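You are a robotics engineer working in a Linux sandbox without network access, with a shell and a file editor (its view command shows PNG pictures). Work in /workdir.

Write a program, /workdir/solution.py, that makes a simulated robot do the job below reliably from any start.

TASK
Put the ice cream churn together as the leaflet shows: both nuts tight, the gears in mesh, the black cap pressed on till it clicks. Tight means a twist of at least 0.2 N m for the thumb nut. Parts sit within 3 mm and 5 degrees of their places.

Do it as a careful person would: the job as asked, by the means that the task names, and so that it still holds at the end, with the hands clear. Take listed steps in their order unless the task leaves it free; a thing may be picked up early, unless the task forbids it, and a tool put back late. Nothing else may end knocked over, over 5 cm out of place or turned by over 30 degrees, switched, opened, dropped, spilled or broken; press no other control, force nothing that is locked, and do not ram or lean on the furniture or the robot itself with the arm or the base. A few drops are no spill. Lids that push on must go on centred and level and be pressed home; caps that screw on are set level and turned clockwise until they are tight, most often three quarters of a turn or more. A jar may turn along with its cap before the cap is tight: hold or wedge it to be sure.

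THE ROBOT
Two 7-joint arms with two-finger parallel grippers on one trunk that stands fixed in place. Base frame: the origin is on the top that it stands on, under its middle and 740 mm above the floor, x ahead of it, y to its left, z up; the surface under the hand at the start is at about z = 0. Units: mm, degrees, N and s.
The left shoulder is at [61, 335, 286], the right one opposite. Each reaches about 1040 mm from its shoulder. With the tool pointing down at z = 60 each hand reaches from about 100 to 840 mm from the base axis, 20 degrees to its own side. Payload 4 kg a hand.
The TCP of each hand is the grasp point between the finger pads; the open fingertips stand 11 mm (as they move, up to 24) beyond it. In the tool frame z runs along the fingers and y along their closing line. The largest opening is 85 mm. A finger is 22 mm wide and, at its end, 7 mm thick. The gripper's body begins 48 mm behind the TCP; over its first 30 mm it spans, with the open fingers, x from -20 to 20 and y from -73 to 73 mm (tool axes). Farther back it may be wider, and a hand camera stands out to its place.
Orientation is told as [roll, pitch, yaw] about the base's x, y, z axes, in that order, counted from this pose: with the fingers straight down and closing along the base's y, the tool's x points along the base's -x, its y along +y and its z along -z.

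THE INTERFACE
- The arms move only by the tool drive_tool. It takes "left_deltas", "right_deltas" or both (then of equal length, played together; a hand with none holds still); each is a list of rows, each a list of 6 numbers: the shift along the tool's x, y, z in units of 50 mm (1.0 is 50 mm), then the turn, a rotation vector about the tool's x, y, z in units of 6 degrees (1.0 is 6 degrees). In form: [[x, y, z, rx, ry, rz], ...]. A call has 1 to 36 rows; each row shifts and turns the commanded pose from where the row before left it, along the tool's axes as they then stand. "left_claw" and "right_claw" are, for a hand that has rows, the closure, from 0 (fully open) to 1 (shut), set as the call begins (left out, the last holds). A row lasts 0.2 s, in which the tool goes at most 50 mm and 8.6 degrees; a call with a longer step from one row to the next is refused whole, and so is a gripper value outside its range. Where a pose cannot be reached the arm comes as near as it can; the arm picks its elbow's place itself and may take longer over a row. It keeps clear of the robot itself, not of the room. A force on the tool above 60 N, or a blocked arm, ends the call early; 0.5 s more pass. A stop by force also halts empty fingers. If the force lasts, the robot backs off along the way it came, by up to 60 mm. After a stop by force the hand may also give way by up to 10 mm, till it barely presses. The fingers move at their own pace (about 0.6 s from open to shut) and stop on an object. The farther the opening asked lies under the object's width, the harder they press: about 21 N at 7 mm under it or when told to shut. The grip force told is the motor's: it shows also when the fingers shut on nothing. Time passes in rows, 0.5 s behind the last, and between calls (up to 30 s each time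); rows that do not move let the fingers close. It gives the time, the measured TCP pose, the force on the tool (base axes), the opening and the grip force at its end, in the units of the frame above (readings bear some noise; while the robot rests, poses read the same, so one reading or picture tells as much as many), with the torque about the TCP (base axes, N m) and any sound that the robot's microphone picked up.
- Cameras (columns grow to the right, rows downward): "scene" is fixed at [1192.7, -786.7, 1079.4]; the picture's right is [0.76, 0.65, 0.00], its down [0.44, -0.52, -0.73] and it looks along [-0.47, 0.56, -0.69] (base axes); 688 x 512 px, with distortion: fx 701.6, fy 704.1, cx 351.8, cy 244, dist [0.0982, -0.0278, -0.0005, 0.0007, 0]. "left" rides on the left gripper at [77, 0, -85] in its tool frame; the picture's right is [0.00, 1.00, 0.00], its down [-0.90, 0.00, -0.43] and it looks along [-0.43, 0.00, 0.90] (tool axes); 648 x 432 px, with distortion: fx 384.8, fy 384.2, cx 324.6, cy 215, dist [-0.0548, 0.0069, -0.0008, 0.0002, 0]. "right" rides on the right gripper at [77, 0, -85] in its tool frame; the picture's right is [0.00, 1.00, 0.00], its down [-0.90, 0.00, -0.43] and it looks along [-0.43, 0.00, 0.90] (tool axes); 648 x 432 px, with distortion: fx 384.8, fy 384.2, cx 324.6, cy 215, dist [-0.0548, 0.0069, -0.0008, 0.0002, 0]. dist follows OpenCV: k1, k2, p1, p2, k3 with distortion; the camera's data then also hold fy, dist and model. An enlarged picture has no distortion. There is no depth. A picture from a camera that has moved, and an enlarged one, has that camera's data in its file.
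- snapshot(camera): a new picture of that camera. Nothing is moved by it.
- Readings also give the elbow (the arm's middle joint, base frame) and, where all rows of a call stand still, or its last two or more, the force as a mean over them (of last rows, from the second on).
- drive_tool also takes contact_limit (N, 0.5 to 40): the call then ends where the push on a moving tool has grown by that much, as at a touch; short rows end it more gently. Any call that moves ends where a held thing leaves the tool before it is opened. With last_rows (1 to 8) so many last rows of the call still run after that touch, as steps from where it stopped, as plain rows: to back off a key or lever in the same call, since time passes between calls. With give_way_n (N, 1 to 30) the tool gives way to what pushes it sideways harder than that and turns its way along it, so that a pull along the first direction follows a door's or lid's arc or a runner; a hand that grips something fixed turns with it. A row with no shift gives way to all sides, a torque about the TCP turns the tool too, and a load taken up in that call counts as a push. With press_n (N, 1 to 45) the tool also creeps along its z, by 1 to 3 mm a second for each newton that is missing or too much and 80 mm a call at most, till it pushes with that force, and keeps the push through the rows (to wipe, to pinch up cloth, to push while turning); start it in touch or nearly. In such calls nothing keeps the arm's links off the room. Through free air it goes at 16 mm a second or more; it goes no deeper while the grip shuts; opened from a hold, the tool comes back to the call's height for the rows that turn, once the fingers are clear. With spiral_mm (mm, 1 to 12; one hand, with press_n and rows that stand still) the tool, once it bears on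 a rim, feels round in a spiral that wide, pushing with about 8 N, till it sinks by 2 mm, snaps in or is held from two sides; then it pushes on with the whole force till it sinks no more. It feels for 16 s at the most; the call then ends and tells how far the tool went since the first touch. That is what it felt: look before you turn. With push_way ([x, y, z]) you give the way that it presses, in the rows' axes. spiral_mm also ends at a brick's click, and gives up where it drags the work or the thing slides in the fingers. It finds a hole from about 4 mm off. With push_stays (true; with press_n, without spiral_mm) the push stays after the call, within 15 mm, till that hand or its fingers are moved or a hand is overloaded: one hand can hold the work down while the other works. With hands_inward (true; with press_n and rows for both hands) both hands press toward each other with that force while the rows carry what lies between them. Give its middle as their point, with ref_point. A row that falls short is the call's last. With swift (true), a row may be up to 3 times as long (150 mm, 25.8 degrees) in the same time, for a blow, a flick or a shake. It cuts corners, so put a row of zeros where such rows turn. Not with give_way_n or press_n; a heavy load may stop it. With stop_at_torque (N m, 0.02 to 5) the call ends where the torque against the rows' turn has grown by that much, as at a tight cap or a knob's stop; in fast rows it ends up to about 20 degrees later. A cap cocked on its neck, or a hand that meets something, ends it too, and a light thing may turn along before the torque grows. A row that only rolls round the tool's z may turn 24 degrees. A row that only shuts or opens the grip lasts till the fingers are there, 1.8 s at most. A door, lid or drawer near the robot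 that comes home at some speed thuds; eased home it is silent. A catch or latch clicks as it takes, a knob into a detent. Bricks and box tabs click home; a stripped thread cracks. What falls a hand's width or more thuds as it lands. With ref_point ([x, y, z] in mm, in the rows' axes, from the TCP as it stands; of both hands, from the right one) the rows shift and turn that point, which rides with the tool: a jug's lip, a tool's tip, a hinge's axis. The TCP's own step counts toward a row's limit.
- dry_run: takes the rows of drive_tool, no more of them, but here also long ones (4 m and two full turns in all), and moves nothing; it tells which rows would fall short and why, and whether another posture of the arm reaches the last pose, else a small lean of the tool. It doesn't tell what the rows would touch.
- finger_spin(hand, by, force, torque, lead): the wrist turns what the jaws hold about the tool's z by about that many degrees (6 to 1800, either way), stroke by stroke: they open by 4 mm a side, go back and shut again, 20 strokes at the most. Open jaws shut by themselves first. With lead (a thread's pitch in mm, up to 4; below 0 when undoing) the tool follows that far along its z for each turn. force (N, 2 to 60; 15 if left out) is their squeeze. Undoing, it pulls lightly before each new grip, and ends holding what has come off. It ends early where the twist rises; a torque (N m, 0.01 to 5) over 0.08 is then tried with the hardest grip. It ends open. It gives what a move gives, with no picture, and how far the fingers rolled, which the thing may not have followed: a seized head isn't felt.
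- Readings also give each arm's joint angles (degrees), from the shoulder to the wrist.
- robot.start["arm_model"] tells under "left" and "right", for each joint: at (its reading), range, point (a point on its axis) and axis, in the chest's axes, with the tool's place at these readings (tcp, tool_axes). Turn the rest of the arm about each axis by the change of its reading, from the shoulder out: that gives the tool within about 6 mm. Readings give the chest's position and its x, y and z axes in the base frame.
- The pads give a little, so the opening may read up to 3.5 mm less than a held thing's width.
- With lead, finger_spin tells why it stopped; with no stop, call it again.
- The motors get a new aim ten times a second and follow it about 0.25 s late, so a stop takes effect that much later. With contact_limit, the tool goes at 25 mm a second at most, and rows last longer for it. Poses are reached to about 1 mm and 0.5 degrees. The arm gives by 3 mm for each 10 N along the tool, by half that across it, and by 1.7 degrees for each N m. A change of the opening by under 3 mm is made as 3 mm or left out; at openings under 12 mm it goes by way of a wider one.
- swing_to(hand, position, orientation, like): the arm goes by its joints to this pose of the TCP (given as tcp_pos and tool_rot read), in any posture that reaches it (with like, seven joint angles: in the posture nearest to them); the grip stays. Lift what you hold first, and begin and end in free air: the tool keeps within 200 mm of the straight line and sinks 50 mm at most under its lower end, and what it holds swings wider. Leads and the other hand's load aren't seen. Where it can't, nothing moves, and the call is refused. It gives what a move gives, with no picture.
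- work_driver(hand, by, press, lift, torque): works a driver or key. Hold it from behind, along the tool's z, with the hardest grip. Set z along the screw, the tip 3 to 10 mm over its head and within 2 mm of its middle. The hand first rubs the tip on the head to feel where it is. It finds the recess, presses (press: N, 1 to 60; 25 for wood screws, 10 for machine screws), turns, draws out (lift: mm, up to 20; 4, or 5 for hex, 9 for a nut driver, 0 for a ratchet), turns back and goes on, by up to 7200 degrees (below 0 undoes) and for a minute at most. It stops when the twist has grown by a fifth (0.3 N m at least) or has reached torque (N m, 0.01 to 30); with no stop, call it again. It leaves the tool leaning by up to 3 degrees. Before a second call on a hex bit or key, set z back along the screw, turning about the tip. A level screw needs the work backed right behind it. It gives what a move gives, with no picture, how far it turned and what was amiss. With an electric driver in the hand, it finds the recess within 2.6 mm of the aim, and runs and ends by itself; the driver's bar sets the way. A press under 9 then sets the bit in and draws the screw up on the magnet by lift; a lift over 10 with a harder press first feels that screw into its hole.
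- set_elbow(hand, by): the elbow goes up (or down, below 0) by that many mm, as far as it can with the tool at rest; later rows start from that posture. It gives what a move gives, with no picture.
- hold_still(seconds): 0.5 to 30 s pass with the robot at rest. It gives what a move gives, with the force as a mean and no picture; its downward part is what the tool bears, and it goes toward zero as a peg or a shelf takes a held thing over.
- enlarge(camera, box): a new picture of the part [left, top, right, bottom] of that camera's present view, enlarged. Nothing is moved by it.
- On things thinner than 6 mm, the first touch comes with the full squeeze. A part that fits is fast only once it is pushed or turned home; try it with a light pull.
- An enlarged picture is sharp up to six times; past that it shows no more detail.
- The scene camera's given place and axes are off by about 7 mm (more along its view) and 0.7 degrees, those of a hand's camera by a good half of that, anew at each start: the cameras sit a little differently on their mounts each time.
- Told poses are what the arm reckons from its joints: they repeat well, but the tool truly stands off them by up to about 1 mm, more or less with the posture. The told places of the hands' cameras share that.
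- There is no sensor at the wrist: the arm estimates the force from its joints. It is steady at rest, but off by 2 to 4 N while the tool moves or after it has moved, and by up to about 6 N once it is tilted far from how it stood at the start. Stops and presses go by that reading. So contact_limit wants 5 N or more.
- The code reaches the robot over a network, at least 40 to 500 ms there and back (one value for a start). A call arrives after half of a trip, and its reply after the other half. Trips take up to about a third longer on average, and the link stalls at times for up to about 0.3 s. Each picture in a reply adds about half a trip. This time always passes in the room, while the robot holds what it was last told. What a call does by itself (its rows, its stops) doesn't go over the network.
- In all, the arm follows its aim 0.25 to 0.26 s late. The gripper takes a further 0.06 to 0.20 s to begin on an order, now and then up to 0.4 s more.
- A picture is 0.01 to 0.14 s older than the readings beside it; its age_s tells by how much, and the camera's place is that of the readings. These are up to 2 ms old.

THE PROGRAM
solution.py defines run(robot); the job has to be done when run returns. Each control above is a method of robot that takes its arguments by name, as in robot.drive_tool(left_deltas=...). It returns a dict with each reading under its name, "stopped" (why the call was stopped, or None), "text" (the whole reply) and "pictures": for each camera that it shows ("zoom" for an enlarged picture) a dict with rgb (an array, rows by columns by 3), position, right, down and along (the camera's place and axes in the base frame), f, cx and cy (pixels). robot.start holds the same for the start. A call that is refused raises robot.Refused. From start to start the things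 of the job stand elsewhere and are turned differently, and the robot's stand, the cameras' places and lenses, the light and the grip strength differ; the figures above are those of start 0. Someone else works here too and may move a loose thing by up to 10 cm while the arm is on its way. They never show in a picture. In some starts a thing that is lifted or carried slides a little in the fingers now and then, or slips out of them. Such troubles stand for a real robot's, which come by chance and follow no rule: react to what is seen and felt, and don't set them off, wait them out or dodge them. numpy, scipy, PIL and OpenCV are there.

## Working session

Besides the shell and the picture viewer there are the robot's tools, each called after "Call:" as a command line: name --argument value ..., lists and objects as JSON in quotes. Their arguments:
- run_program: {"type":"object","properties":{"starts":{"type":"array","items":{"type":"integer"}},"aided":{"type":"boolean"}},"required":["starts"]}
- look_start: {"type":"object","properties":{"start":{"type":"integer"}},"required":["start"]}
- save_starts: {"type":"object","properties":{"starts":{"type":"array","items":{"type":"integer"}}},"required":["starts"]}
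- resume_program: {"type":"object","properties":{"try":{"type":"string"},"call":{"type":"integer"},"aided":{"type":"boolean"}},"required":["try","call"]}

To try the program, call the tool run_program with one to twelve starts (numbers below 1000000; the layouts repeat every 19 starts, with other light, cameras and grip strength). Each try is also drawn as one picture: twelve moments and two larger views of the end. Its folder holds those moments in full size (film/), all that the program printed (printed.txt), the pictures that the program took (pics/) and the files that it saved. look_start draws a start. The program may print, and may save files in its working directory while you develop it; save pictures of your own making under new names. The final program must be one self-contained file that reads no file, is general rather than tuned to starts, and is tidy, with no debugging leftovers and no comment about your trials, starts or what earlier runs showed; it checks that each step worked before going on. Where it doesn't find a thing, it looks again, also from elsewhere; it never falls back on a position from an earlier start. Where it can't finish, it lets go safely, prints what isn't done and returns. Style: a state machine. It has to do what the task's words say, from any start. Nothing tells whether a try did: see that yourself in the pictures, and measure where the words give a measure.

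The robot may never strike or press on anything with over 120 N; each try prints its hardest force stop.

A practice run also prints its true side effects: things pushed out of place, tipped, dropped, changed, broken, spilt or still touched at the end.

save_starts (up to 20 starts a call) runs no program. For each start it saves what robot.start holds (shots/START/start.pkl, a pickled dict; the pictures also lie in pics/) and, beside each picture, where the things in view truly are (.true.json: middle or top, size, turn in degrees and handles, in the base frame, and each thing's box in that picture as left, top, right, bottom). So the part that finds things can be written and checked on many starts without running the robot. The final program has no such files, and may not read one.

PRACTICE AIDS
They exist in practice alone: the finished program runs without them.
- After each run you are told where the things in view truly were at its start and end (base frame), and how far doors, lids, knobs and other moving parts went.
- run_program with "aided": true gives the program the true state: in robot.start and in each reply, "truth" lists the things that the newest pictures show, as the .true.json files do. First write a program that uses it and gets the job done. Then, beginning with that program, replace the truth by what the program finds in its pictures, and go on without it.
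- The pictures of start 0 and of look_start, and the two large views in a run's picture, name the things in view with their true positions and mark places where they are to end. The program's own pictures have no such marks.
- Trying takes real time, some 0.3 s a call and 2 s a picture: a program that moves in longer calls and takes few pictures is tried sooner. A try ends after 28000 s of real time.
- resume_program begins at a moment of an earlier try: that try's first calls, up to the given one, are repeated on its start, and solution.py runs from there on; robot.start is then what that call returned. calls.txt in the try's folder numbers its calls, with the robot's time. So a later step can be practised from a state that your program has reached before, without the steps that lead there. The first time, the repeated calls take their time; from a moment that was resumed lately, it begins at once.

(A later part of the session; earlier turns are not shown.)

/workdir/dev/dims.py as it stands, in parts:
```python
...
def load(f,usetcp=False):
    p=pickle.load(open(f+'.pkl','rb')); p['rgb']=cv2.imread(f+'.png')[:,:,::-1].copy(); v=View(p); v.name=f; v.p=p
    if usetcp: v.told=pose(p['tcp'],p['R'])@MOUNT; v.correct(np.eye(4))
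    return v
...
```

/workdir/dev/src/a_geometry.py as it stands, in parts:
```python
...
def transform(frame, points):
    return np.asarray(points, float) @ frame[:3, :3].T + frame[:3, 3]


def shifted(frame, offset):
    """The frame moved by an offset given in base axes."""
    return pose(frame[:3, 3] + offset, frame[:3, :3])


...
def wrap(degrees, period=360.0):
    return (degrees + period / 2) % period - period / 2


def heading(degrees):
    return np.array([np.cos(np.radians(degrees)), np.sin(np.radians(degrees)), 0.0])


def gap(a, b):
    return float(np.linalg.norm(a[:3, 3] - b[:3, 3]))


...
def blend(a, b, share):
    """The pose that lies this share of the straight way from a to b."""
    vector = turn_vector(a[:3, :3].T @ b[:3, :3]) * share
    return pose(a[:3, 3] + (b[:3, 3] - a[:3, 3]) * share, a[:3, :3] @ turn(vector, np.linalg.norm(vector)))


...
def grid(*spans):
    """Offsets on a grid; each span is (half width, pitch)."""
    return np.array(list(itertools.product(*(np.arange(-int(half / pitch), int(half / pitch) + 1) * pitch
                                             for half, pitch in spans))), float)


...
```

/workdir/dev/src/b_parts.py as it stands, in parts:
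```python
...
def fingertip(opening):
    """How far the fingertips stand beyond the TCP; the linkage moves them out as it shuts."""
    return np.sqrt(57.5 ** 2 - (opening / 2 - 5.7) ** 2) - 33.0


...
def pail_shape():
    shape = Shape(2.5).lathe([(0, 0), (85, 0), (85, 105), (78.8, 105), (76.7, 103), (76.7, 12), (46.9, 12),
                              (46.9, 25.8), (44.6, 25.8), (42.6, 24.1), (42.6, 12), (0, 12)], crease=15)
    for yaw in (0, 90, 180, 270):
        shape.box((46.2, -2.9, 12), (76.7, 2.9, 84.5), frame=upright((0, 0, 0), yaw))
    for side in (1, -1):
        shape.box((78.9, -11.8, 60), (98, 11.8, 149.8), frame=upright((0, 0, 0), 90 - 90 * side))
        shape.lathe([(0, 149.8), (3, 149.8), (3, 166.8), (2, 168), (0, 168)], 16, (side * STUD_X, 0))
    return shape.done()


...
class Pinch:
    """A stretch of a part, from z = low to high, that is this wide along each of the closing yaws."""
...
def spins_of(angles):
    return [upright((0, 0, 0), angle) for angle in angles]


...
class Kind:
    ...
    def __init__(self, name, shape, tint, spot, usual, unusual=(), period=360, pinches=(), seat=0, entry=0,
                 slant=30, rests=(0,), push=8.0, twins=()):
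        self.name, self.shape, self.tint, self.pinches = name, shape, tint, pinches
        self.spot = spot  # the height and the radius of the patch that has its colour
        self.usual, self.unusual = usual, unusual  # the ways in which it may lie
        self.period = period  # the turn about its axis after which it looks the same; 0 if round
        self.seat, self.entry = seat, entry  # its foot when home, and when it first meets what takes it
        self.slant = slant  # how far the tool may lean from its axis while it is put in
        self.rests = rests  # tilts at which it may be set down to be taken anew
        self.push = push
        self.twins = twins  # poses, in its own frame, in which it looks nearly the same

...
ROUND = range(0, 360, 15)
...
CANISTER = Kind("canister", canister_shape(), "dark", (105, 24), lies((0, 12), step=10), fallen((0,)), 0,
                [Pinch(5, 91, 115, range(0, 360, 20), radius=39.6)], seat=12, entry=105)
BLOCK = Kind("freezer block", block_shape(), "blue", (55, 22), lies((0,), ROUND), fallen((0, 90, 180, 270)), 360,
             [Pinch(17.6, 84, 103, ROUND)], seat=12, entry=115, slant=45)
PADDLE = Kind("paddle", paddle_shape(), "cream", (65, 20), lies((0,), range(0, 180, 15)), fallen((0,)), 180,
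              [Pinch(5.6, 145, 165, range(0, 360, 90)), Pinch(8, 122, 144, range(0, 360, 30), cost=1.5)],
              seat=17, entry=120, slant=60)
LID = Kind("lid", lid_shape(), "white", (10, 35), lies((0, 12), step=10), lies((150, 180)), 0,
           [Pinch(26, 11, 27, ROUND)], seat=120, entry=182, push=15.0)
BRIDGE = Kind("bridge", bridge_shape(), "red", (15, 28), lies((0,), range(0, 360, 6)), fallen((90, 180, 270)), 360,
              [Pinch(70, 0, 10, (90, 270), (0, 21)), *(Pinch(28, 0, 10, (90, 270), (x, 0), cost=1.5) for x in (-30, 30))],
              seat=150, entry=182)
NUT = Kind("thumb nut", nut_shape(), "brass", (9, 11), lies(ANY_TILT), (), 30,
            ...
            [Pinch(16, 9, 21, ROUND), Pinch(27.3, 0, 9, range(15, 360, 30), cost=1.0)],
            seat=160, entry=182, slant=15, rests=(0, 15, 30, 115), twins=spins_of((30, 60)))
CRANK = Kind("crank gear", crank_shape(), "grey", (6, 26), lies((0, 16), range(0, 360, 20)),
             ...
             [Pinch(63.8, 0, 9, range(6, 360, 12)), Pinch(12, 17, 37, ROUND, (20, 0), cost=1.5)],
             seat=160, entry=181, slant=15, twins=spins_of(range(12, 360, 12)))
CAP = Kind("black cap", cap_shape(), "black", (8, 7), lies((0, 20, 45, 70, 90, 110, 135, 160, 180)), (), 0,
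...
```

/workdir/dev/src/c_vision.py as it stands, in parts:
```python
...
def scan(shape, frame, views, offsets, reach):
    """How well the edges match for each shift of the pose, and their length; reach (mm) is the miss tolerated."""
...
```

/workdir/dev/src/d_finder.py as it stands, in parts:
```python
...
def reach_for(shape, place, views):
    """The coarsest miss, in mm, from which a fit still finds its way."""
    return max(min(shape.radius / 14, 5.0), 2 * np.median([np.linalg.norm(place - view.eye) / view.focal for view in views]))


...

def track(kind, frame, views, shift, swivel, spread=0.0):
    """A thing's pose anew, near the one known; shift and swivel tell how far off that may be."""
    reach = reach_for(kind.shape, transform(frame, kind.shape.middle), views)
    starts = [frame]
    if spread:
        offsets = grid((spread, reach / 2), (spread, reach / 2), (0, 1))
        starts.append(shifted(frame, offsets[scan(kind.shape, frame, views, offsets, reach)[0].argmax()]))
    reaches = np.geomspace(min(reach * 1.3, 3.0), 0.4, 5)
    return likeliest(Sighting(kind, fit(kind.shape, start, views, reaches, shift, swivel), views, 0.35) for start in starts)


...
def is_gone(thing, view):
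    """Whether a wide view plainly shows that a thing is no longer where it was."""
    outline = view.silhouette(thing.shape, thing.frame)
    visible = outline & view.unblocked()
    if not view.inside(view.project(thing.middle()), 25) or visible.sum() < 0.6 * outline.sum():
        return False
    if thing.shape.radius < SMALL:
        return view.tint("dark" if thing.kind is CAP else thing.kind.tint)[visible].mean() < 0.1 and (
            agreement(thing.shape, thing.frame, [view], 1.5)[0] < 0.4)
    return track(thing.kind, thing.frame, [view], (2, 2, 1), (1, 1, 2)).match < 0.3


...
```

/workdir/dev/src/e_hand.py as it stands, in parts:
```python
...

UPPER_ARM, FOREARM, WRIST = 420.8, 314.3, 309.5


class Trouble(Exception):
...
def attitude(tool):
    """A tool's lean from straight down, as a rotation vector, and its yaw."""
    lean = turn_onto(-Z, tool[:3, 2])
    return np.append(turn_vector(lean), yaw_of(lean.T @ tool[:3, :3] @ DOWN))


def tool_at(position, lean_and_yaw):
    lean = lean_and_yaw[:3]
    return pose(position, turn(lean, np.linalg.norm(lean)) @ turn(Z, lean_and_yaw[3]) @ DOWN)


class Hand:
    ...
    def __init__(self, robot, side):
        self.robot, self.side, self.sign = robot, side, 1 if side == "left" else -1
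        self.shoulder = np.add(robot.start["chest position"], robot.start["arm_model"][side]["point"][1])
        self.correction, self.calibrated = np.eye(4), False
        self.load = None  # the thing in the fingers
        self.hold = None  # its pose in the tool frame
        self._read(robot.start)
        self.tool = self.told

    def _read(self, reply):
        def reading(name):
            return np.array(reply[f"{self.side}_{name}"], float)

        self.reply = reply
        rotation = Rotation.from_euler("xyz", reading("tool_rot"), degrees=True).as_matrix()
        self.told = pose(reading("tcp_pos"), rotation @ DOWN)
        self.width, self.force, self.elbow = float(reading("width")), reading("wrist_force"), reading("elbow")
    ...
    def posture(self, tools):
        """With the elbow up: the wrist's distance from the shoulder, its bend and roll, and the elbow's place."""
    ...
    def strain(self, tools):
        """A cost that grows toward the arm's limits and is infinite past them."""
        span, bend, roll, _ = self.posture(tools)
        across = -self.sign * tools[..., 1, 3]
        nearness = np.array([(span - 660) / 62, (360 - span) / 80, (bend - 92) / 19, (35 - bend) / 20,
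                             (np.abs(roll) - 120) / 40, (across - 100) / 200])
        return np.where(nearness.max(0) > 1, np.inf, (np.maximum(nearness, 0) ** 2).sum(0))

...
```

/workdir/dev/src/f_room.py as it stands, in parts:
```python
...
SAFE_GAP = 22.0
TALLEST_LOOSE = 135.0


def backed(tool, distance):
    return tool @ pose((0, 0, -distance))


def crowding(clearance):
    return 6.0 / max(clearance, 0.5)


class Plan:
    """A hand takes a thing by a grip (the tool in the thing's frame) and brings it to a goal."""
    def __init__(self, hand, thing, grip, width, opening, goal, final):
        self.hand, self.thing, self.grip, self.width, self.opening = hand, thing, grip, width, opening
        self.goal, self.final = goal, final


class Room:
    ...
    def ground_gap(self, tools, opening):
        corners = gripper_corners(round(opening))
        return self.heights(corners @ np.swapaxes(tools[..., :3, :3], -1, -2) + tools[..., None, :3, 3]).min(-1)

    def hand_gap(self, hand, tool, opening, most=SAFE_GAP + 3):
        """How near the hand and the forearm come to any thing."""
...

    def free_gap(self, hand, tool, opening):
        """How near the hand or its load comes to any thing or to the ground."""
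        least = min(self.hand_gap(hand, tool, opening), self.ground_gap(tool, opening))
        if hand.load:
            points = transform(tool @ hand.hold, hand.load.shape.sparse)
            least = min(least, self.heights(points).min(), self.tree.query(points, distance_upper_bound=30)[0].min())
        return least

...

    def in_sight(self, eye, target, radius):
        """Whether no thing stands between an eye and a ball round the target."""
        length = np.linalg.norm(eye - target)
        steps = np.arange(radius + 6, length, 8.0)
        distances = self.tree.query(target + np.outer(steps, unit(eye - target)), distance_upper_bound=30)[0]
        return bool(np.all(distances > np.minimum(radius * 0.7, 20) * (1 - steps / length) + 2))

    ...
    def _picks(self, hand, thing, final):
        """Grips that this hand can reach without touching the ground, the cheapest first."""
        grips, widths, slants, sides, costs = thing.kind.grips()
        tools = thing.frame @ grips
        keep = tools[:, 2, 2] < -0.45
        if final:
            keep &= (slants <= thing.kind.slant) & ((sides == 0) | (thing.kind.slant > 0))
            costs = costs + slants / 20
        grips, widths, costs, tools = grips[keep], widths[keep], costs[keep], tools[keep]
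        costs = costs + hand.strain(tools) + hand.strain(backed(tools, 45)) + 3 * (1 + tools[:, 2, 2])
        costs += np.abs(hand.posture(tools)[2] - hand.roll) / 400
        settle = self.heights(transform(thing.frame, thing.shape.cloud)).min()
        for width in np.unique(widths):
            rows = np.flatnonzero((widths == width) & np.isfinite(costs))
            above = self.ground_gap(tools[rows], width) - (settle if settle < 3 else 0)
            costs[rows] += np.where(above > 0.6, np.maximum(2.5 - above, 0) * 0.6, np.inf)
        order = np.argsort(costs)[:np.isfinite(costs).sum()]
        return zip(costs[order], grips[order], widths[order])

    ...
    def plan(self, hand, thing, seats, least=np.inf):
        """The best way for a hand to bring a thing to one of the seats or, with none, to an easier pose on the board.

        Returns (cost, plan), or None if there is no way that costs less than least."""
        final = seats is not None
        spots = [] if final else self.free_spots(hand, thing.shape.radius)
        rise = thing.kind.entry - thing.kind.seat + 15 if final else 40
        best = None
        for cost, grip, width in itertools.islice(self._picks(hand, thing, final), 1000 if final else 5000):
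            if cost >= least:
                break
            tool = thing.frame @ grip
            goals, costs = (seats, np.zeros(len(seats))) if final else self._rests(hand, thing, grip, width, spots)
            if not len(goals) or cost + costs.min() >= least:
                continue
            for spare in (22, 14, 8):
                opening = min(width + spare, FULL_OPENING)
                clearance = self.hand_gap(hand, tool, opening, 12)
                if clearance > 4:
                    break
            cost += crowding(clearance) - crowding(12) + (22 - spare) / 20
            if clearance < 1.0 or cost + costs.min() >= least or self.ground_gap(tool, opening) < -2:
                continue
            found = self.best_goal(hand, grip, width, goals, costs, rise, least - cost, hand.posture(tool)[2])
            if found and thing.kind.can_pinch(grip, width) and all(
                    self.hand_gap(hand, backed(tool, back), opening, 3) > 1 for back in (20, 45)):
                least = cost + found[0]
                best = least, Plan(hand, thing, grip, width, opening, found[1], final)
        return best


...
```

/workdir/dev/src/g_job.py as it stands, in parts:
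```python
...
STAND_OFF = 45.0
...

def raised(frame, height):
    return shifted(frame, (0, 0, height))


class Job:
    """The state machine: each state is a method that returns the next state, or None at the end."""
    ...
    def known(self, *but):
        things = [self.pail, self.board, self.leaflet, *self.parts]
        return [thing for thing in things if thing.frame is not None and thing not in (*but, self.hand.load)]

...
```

```bash
cd /workdir; cat runs/008_start4/printed.txt | tail -20; ls runs/008_start4 | head -80; python3 -c "
import json;d=json.load(open('shots/4/pics/000_scene.true.json'));print(d.keys());
for t in d['things']: print(t)"
```

```text
verify: the freezer block isn't home
approach: no clear way to the bridge
approach: no clear way to the bridge
approach: no clear way to the bridge
Not done: bridge, thumb nut, thumb nut, small gear, crank gear, black cap
calls.txt
ckpt.pkl
film
film.png
log.txt
ov
ov_001_12_recog_pail.jpg
ov_002_12_track_pail.jpg
ov_003_29_track_pail.jpg
ov_004_36_recog_crankgear.jpg
ov_005_40_recog_thumbnut.jpg
ov_006_45_recog_smallgear.jpg
ov_007_49_recog_thumbnut.jpg
ov_008_53_recog_blackcap.jpg
ov_009_58_track_canister.jpg
ov_010_62_held_canister.jpg
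ov_011_68_held_canister.jpg
ov_012_68_track_pail.jpg
ov_013_74_track_canister.jpg
ov_014_78_track_freezerblock.jpg
ov_015_82_held_freezerblock.jpg
ov_016_88_held_freezerblock.jpg
ov_017_88_track_pail.jpg
ov_018_93_track_freezerblock.jpg
ov_019_98_track_freezerblock.jpg
ov_020_102_held_freezerblock.jpg
ov_021_108_held_freezerblock.jpg
ov_022_108_track_pail.jpg
ov_023_113_track_freezerblock.jpg
ov_024_117_track_freezerblock.jpg
ov_025_121_held_freezerblock.jpg
ov_026_127_held_freezerblock.jpg
ov_027_127_track_pail.jpg
ov_028_132_track_freezerblock.jpg
ov_029_136_track_freezerblock.jpg
ov_030_140_held_freezerblock.jpg
ov_031_146_held_freezerblock.jpg
ov_032_146_track_pail.jpg
ov_033_151_track_freezerblock.jpg
ov_034_156_track_freezerblock.jpg
ov_035_160_held_freezerblock.jpg
ov_036_166_held_freezerblock.jpg
ov_037_166_track_pail.jpg
ov_038_171_track_freezerblock.jpg
ov_039_175_track_paddle.jpg
ov_040_179_held_paddle.jpg
ov_041_185_held_paddle.jpg
ov_042_185_track_canister.jpg
ov_043_191_track_paddle.jpg
ov_044_195_track_lid.jpg
ov_045_199_held_lid.jpg
ov_046_207_held_lid.jpg
ov_047_207_track_canister.jpg
ov_048_207_track_paddle.jpg
ov_049_215_track_lid.jpg
pics
printed.txt
solution.py
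dict_keys(['time_s', 'things'])
{'name': 'steel canister', 'centre': [499.0, -451.0, 69.0], 'size': [84.0, 84.0, 115.0], 'yaw': -73.0, 'tilt': 0, 'foot_top_z': [11.0, 126.0], 'box': [126, 278, 201, 374]}
{'name': 'freezer block', 'centre': [655.0, -205.0, 64.0], 'size': [37.0, 100.0, 105.0], 'yaw': -90.0, 'tilt': 0, 'foot_top_z': [11.0, 116.0], 'box': [330, 262, 377, 328]}
{'name': 'freezer block', 'centre': [655.0, -293.0, 64.0], 'size': [37.0, 100.0, 105.0], 'yaw': 90.0, 'tilt': 0, 'foot_top_z': [11.0, 116.0], 'box': [291, 289, 339, 360]}
{'name': 'freezer block', 'centre': [515.0, -215.0, 64.0], 'size': [37.0, 100.0, 105.0], 'yaw': 90.0, 'tilt': 0, 'foot_top_z': [11.0, 116.0], 'box': [267, 230, 310, 293]}
{'name': 'freezer block', 'centre': [442.0, -314.0, 64.0], 'size': [37.0, 100.0, 105.0], 'yaw': 101.0, 'tilt': 0, 'foot_top_z': [11.0, 116.0], 'box': [190, 239, 242, 304]}
{'name': 'churn paddle', 'centre': [495.0, 210.0, 94.0], 'size': [73.0, 8.0, 165.0], 'yaw': 90.0, 'tilt': 0, 'foot_top_z': [11.0, 176.0], 'box': [410, 115, 435, 182]}
{'name': 'white canister lid', 'centre': [659.0, -450.0, 25.0], 'size': [88.0, 88.0, 27.0], 'yaw': -41.0, 'tilt': 0, 'foot_top_z': [11.0, 38.0], 'box': [208, 378, 272, 432]}
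{'name': 'red bridge', 'centre': [580.0, 121.0, 36.0], 'size': [204.0, 70.0, 30.0], 'yaw': 0.0, 'tilt': 0, 'foot_top_z': [21.0, 51.0], 'box': [410, 195, 471, 239]}
{'name': 'small gear', 'centre': [664.0, 314.0, 22.0], 'size': [28.0, 28.0, 21.0], 'yaw': -41.0, 'tilt': 0, 'foot_top_z': [11.0, 32.0], 'box': [505, 183, 519, 197]}
{'name': 'crank gear', 'centre': [710.0, -21.0, 31.0], 'size': [64.0, 64.0, 40.0], 'yaw': 40.0, 'tilt': 0, 'foot_top_z': [11.0, 51.0], 'box': [424, 257, 461, 287]}
{'name': 'thumb nut', 'centre': [762.0, 217.0, 8.0], 'size': [26.0, 26.0, 15.0], 'yaw': -112.0, 'tilt': 180, 'foot_top_z': [0.0, 15.0], 'box': [524, 226, 539, 237]}
{'name': 'thumb nut', 'centre': [725.0, 119.0, 19.0], 'size': [26.0, 26.0, 15.0], 'yaw': 157.0, 'tilt': 0, 'foot_top_z': [11.0, 26.0], 'box': [483, 234, 498, 246]}
{'name': 'pin cap', 'centre': [456.0, 331.0, 20.0], 'size': [15.0, 15.0, 17.0], 'yaw': -139.0, 'tilt': 0, 'foot_top_z': [11.0, 28.0], 'box': [433, 153, 440, 162]}
{'name': 'churn pail', 'centre': [550.0, -55.0, 95.0], 'size': [196.0, 170.0, 168.0], 'yaw': 90.0, 'tilt': 0, 'foot_top_z': [11.0, 179.0], 'box': [316, 154, 410, 277]}
{'name': 'ice cream churn leaflet', 'centre': [257.0, -40.0, 133.0], 'size': [420.0, 193.0, 265.0], 'yaw': 80.0, 'tilt': 0, 'foot_top_z': [0.0, 265.0], 'box': [144, 48, 365, 246]}
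{'name': 'ice cream churn board', 'centre': [580.0, -55.0, 17.0], 'size': [800.0, 300.0, 33.0], 'yaw': 90.0, 'tilt': 0, 'foot_top_z': [0.0, 33.0], 'box': [183, 155, 547, 444]}
```

```bash
cd /workdir/dev; cp -r src src_v1; python3 - <<'E'
import re
def sub(f,a,b,n=1):
    s=open(f).read(); assert s.count(a)>=1,(f,a); open(f,'w').write(s.replace(a,b) if n==0 else s.replace(a,b,n))
B='src/b_parts.py'
sub(B,"(76.7, 103), (76.7, 12), (46.9, 12),","(76.7, 103), (76.7, 10), (46.9, 10),")
sub(B,"(42.6, 24.1), (42.6, 12), (0, 12)]","(42.6, 24.1), (42.6, 10), (0, 10)]")
sub(B,"(46.2, -2.9, 12)","(46.2, -2.9, 10)")
sub(B,"radius=39.6)], seat=12, entry=105)","radius=39.6)], seat=10, entry=105)")
sub(B,"[Pinch(17.6, 84, 103, ROUND)], seat=12, entry=115, slant=45)","[Pinch(17.6, 84, 103, ROUND)], seat=10, entry=125, slant=45, wiggle=1.5)")
sub(B,"""[Pinch(5.6, 145, 165, range(0, 360, 90)), Pinch(8, 122, 144, range(0, 360, 30), cost=1.5)],
              seat=17, entry=120, slant=60)""","""[Pinch(5.6, 145, 165, (0, 180)), Pinch(5.6, 145, 165, (90, 270), cost=2.5),
               Pinch(8, 122, 144, range(0, 360, 30), cost=3.0)], seat=15, entry=125, slant=60)""")
sub(B,"seat=120, entry=182, push=15.0)","seat=118, entry=180, push=15.0)")
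sub(B,"seat=150, entry=182)","seat=150, entry=180, wiggle=0.8)")
sub(B,"seat=160, entry=182, slant=15, rests=(0, 15, 30, 115), twins=spins_of((30, 60)))","seat=160, entry=180, slant=15, rests=(0, 15, 30, 115), wiggle=6.0, twins=spins_of((30, 60)))")
sub(B,"seat=160, entry=181, slant=15, twins","seat=160, entry=180, slant=15, wiggle=2.0, twins")
sub(B,"slant=30, rests=(0,), push=8.0, twins=()):","slant=30, rests=(0,), push=8.0, wiggle=0.0, twins=()):")
sub(B,"        self.push = push\n","        self.push, self.wiggle = push, wiggle  # the force that seats it, and a turn to try where it catches\n        self.hover = entry - seat + 15  # how far over its seat it is carried\n")
D='src/d_finder.py'
sub(D,'''def track(kind, frame, views, shift, swivel, spread=0.0):
    """A thing's pose anew, near the one known; shift and swivel tell how far off that may be."""
    reach = reach_for(kind.shape, transform(frame, kind.shape.middle), views)
    starts = [frame]
    if spread:
        offsets = grid((spread, reach / 2), (spread, reach / 2), (0, 1))
        starts.append(shifted(frame, offsets[scan(kind.shape, frame, views, offsets, reach)[0].argmax()]))
''','''def track(kind, frame, views, shift, swivel, spread=0.0, spins=(0,)):
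    """A thing's pose anew, near the one known. shift and swivel tell how far the fit may stray;
    it also starts from the best place within spread, for each of the spins."""
    reach = reach_for(kind.shape, transform(frame, kind.shape.middle), views)
    starts = [frame]
    offsets = grid((spread, reach / 2), (spread, reach / 2), (0, 1))
    for start in (spun(frame, spin) for spin in spins if spread):
        starts.append(shifted(start, offsets[scan(kind.shape, start, views, offsets, reach)[0].argmax()]))
''')
sub(D,"return track(thing.kind, thing.frame, [view], (2, 2, 1), (1, 1, 2)).match < 0.3","return track(thing.kind, thing.frame, [view], (2, 2, 1), (1, 1, 2), 7).match < 0.3")
H='src/e_hand.py'
sub(H,"        self._read(robot.start)\n","        self.shunned = []  # poses of the tool that have given trouble\n        self.sounds = []\n        self._read(robot.start)\n")
sub(H,"""        self.tool = self.told
        return self.reply

""","""        self.tool = self.told
        self.sounds.append(str(self.reply.get("heard", "")))
        return self.reply

    def cargo(self):
        \"\"\"Points on the load, in the tool frame.\"\"\"
        return transform(self.hold, self.load.shape.sparse) if self.load else NO_CARGO

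""")
sub(H,"UPPER_ARM, FOREARM, WRIST = 420.8, 314.3, 309.5\n","UPPER_ARM, FOREARM, WRIST = 420.8, 314.3, 309.5\nNO_CARGO = np.zeros((0, 3))\n")
R='src/f_room.py'
s=open(R).read()
i=s.index("    def free_gap("); j=s.index("    def in_sight(")
s=s[:i]+'''    def free_gap(self, hand, tool, opening, cargo=NO_CARGO):
        """How near the hand or its cargo comes to any thing or to the ground."""
        points = transform(tool, cargo)
        return min(self.hand_gap(hand, tool, opening), self.ground_gap(tool, opening), self.heights(points).min(initial=30),
                   self.tree.query(points, distance_upper_bound=30)[0].min(initial=30))

    def route(self, hand, start, goal, opening, cargo=NO_CARGO):
        """A clear path for the tool: straight if it may be, else up, across and down. None if there is none."""
        first, last = attitude(start), attitude(goal)
        ends = [self.free_gap(hand, end, opening, cargo) for end in (start, goal)]
        lowest = np.vstack([cargo, (0, 0, fingertip(opening))])
        turns = sorted((wrap(last[3] - first[3]) + whole for whole in (0, 360, -360)), key=abs)[:2]
        for level, yaw in itertools.product((0, *range(120, 440, 25)), turns):
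            last[3] = first[3] + yaw
            up, down = (self._column(hand, end, level) for end in (start, goal))
            low, high = up[-1][:3, 3], down[-1][:3, 3]
            count = int(max(np.linalg.norm(high - low) / 25, np.abs(last - first).max() / 12)) + 2
            crossing = [tool_at(low + (high - low) * s, first + (last - first) * s) for s in np.linspace(0, 1, count)]
            if level:
                crossing[1:-1] = [self._within_reach(hand, tool) for tool in crossing[1:-1]]
            path = [*up, *crossing[1:-1], *down[::-1]]
            far = [tool for tool in crossing if min(np.linalg.norm((tool - end)[:2, 3]) for end in (start, goal)) > 60]
            if not self._playable(hand, path) or any(transform(tool, lowest)[:, 2].min() < TALLEST_LOOSE for tool in far):
                continue
            checks = [(tool, min(SAFE_GAP, ends[0] - 2 + 0.3 * gap(tool, start), ends[1] - 2 + 0.3 * gap(tool, goal)))
                      for tool in crossing]
            checks += [(tool, min(end, 8) - 2) for column, end in zip((up, down), ends) for tool in column[1:]]
            if all(self.free_gap(hand, tool, opening, cargo) >= need for tool, need in checks[::3] + checks[1::3] + checks[2::3]):
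                return path[1:]
        return None

    def _column(self, hand, tool, level):
        """Poses from the tool's up to a level: straight up as far as the arm reaches."""
        rise, span = max(level - tool[2, 3], 0), hand.posture(tool)[0]
        heights = np.linspace(0, rise, int(np.ceil(rise / 25)) + 1)[1:]
        return [tool, *(self._within_reach(hand, raised(tool, height), max(span, 715)) for height in heights)]

    @staticmethod
    def _within_reach(hand, tool, span=715):
        reach = backed(tool, WRIST)[:3, 3] - hand.shoulder
        flat = np.linalg.norm(reach[:2])
        allowed = np.sqrt(np.clip(flat ** 2, 300 ** 2 - reach[2] ** 2, max(span ** 2 - reach[2] ** 2, 0)))
        return shifted(tool, reach * (1, 1, 0) * (allowed / flat - 1))

    @staticmethod
    def _playable(hand, path):
        span, bend, roll, _ = hand.posture(np.array(path))
        roll = np.unwrap(np.append(hand.roll if path[0] is hand.tool else roll[0], roll), period=360)[1:]
        return (span.max() < max(728, span[0] + 1) and bend.max() < max(114, bend[0] + 1) and bend.min() > min(10, bend[0] - 1)
                and np.abs(roll).max() < max(170, abs(roll[0]) + 5) and abs(roll[-1]) < 175)

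    def nearby(self, hand):
        """The present pose of the tool and those round it to which the way is clear, the near ones first."""
        tools, cargo = [hand.tool], hand.cargo()
        for distance, lift, angle in itertools.product((35, 70, 105), (5, 40), range(0, 360, 45)):
            tool = shifted(hand.tool, distance * heading(angle) + lift * Z)
            if np.isfinite(hand.strain(tool)) and all(self.free_gap(hand, blend(hand.tool, tool, share), hand.width, cargo) > 8
                                                      for share in np.linspace(0, 1, distance // 17 + 1)[1:]):
                tools.append(tool)
        return tools

'''+s[j:]
s=s.replace('''def crowding(''','''def raised(frame, height):
    return shifted(frame, (0, 0, height))


def crowding(''')
s=s.replace("TALLEST_LOOSE = 135.0\n","TALLEST_LOOSE = 135.0\nSTAND_OFF, LIFT = 45.0, 35.0\n")
s=s.replace('''        self.goal, self.final = goal, final
''','''        self.origin, self.goal, self.final = thing.frame, goal, final

    def hover(self):
        """The thing's pose over the goal."""
        return raised(self.goal, self.thing.kind.hover if self.final else LIFT)

    def shun(self):
        """Makes grips like this one dearer from now on."""
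        self.hand.shunned.append(self.origin @ self.grip)
''')
s=s.replace('''        settle = self.heights(transform(thing.frame''','''        for tool in hand.shunned:
            costs += 5 * ((np.linalg.norm(tools[:, :3, 3] - tool[:3, 3], axis=1) < 25)
                          & (np.einsum("nij,ij->n", tools[:, :3, :3], tool[:3, :3]) > 1 + 2 * np.cos(np.radians(40))))
        settle = self.heights(transform(thing.frame''')
s=s.replace("hand.strain(backed(tools, 45))","hand.strain(backed(tools, STAND_OFF))")
s=s.replace('''        rise = thing.kind.entry - thing.kind.seat + 15 if final else 40
        best = None
        for cost, grip, width in itertools.islice(self._picks(hand, thing, final), 1000 if final else 5000):
            if cost >= least:
                break
''','''        rise, patience = (thing.kind.hover, 600) if final else (LIFT, 5000)
        best = None
        for count, (cost, grip, width) in enumerate(self._picks(hand, thing, final)):
            if cost >= least or count > patience:
                break
''')
s=s.replace('''                best = least, Plan(hand, thing, grip, width, opening, found[1], final)
''','''                best = least, Plan(hand, thing, grip, width, opening, found[1], final)
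                patience = min(patience, count + (40 if final else 1500))
''')
open(R,'w').write(s)
E
grep -n "cov\|def " src/f_room.py | head -40
```

```text
10:def backed(tool, distance):
14:def raised(frame, height):
18:def crowding(clearance):
25:    def __init__(self, hand, thing, grip, width, opening, goal, final):
29:    def hover(self):
33:    def shun(self):
41:    def __init__(self, things, board):
48:    def heights(self, points):
55:    def ground_gap(self, tools, opening):
59:    def hand_gap(self, hand, tool, opening, most=SAFE_GAP + 3):
70:    def free_gap(self, hand, tool, opening, cargo=NO_CARGO):
76:    def route(self, hand, start, goal, opening, cargo=NO_CARGO):
101:    def _column(self, hand, tool, level):
108:    def _within_reach(hand, tool, span=715):
115:    def _playable(hand, path):
121:    def nearby(self, hand):
131:    def in_sight(self, eye, target, radius):
138:    def viewpoints(self, hand, target, radius, unlike=()):
164:    def free_spots(self, hand, radius, count=3):
174:    def _picks(self, hand, thing, final):
196:    def _rests(self, hand, thing, grip, width, spots):
221:    def best_goal(self, hand, grip, width, goals, costs, rise, most=np.inf, roll=None):
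238:    def plan(self, hand, thing, seats, least=np.inf):
273:    def __init__(self):
278:    def best_view(self, hands, active, board, near=None):
297:    def _quality(self, camera):
304:    def note(self, view):
```

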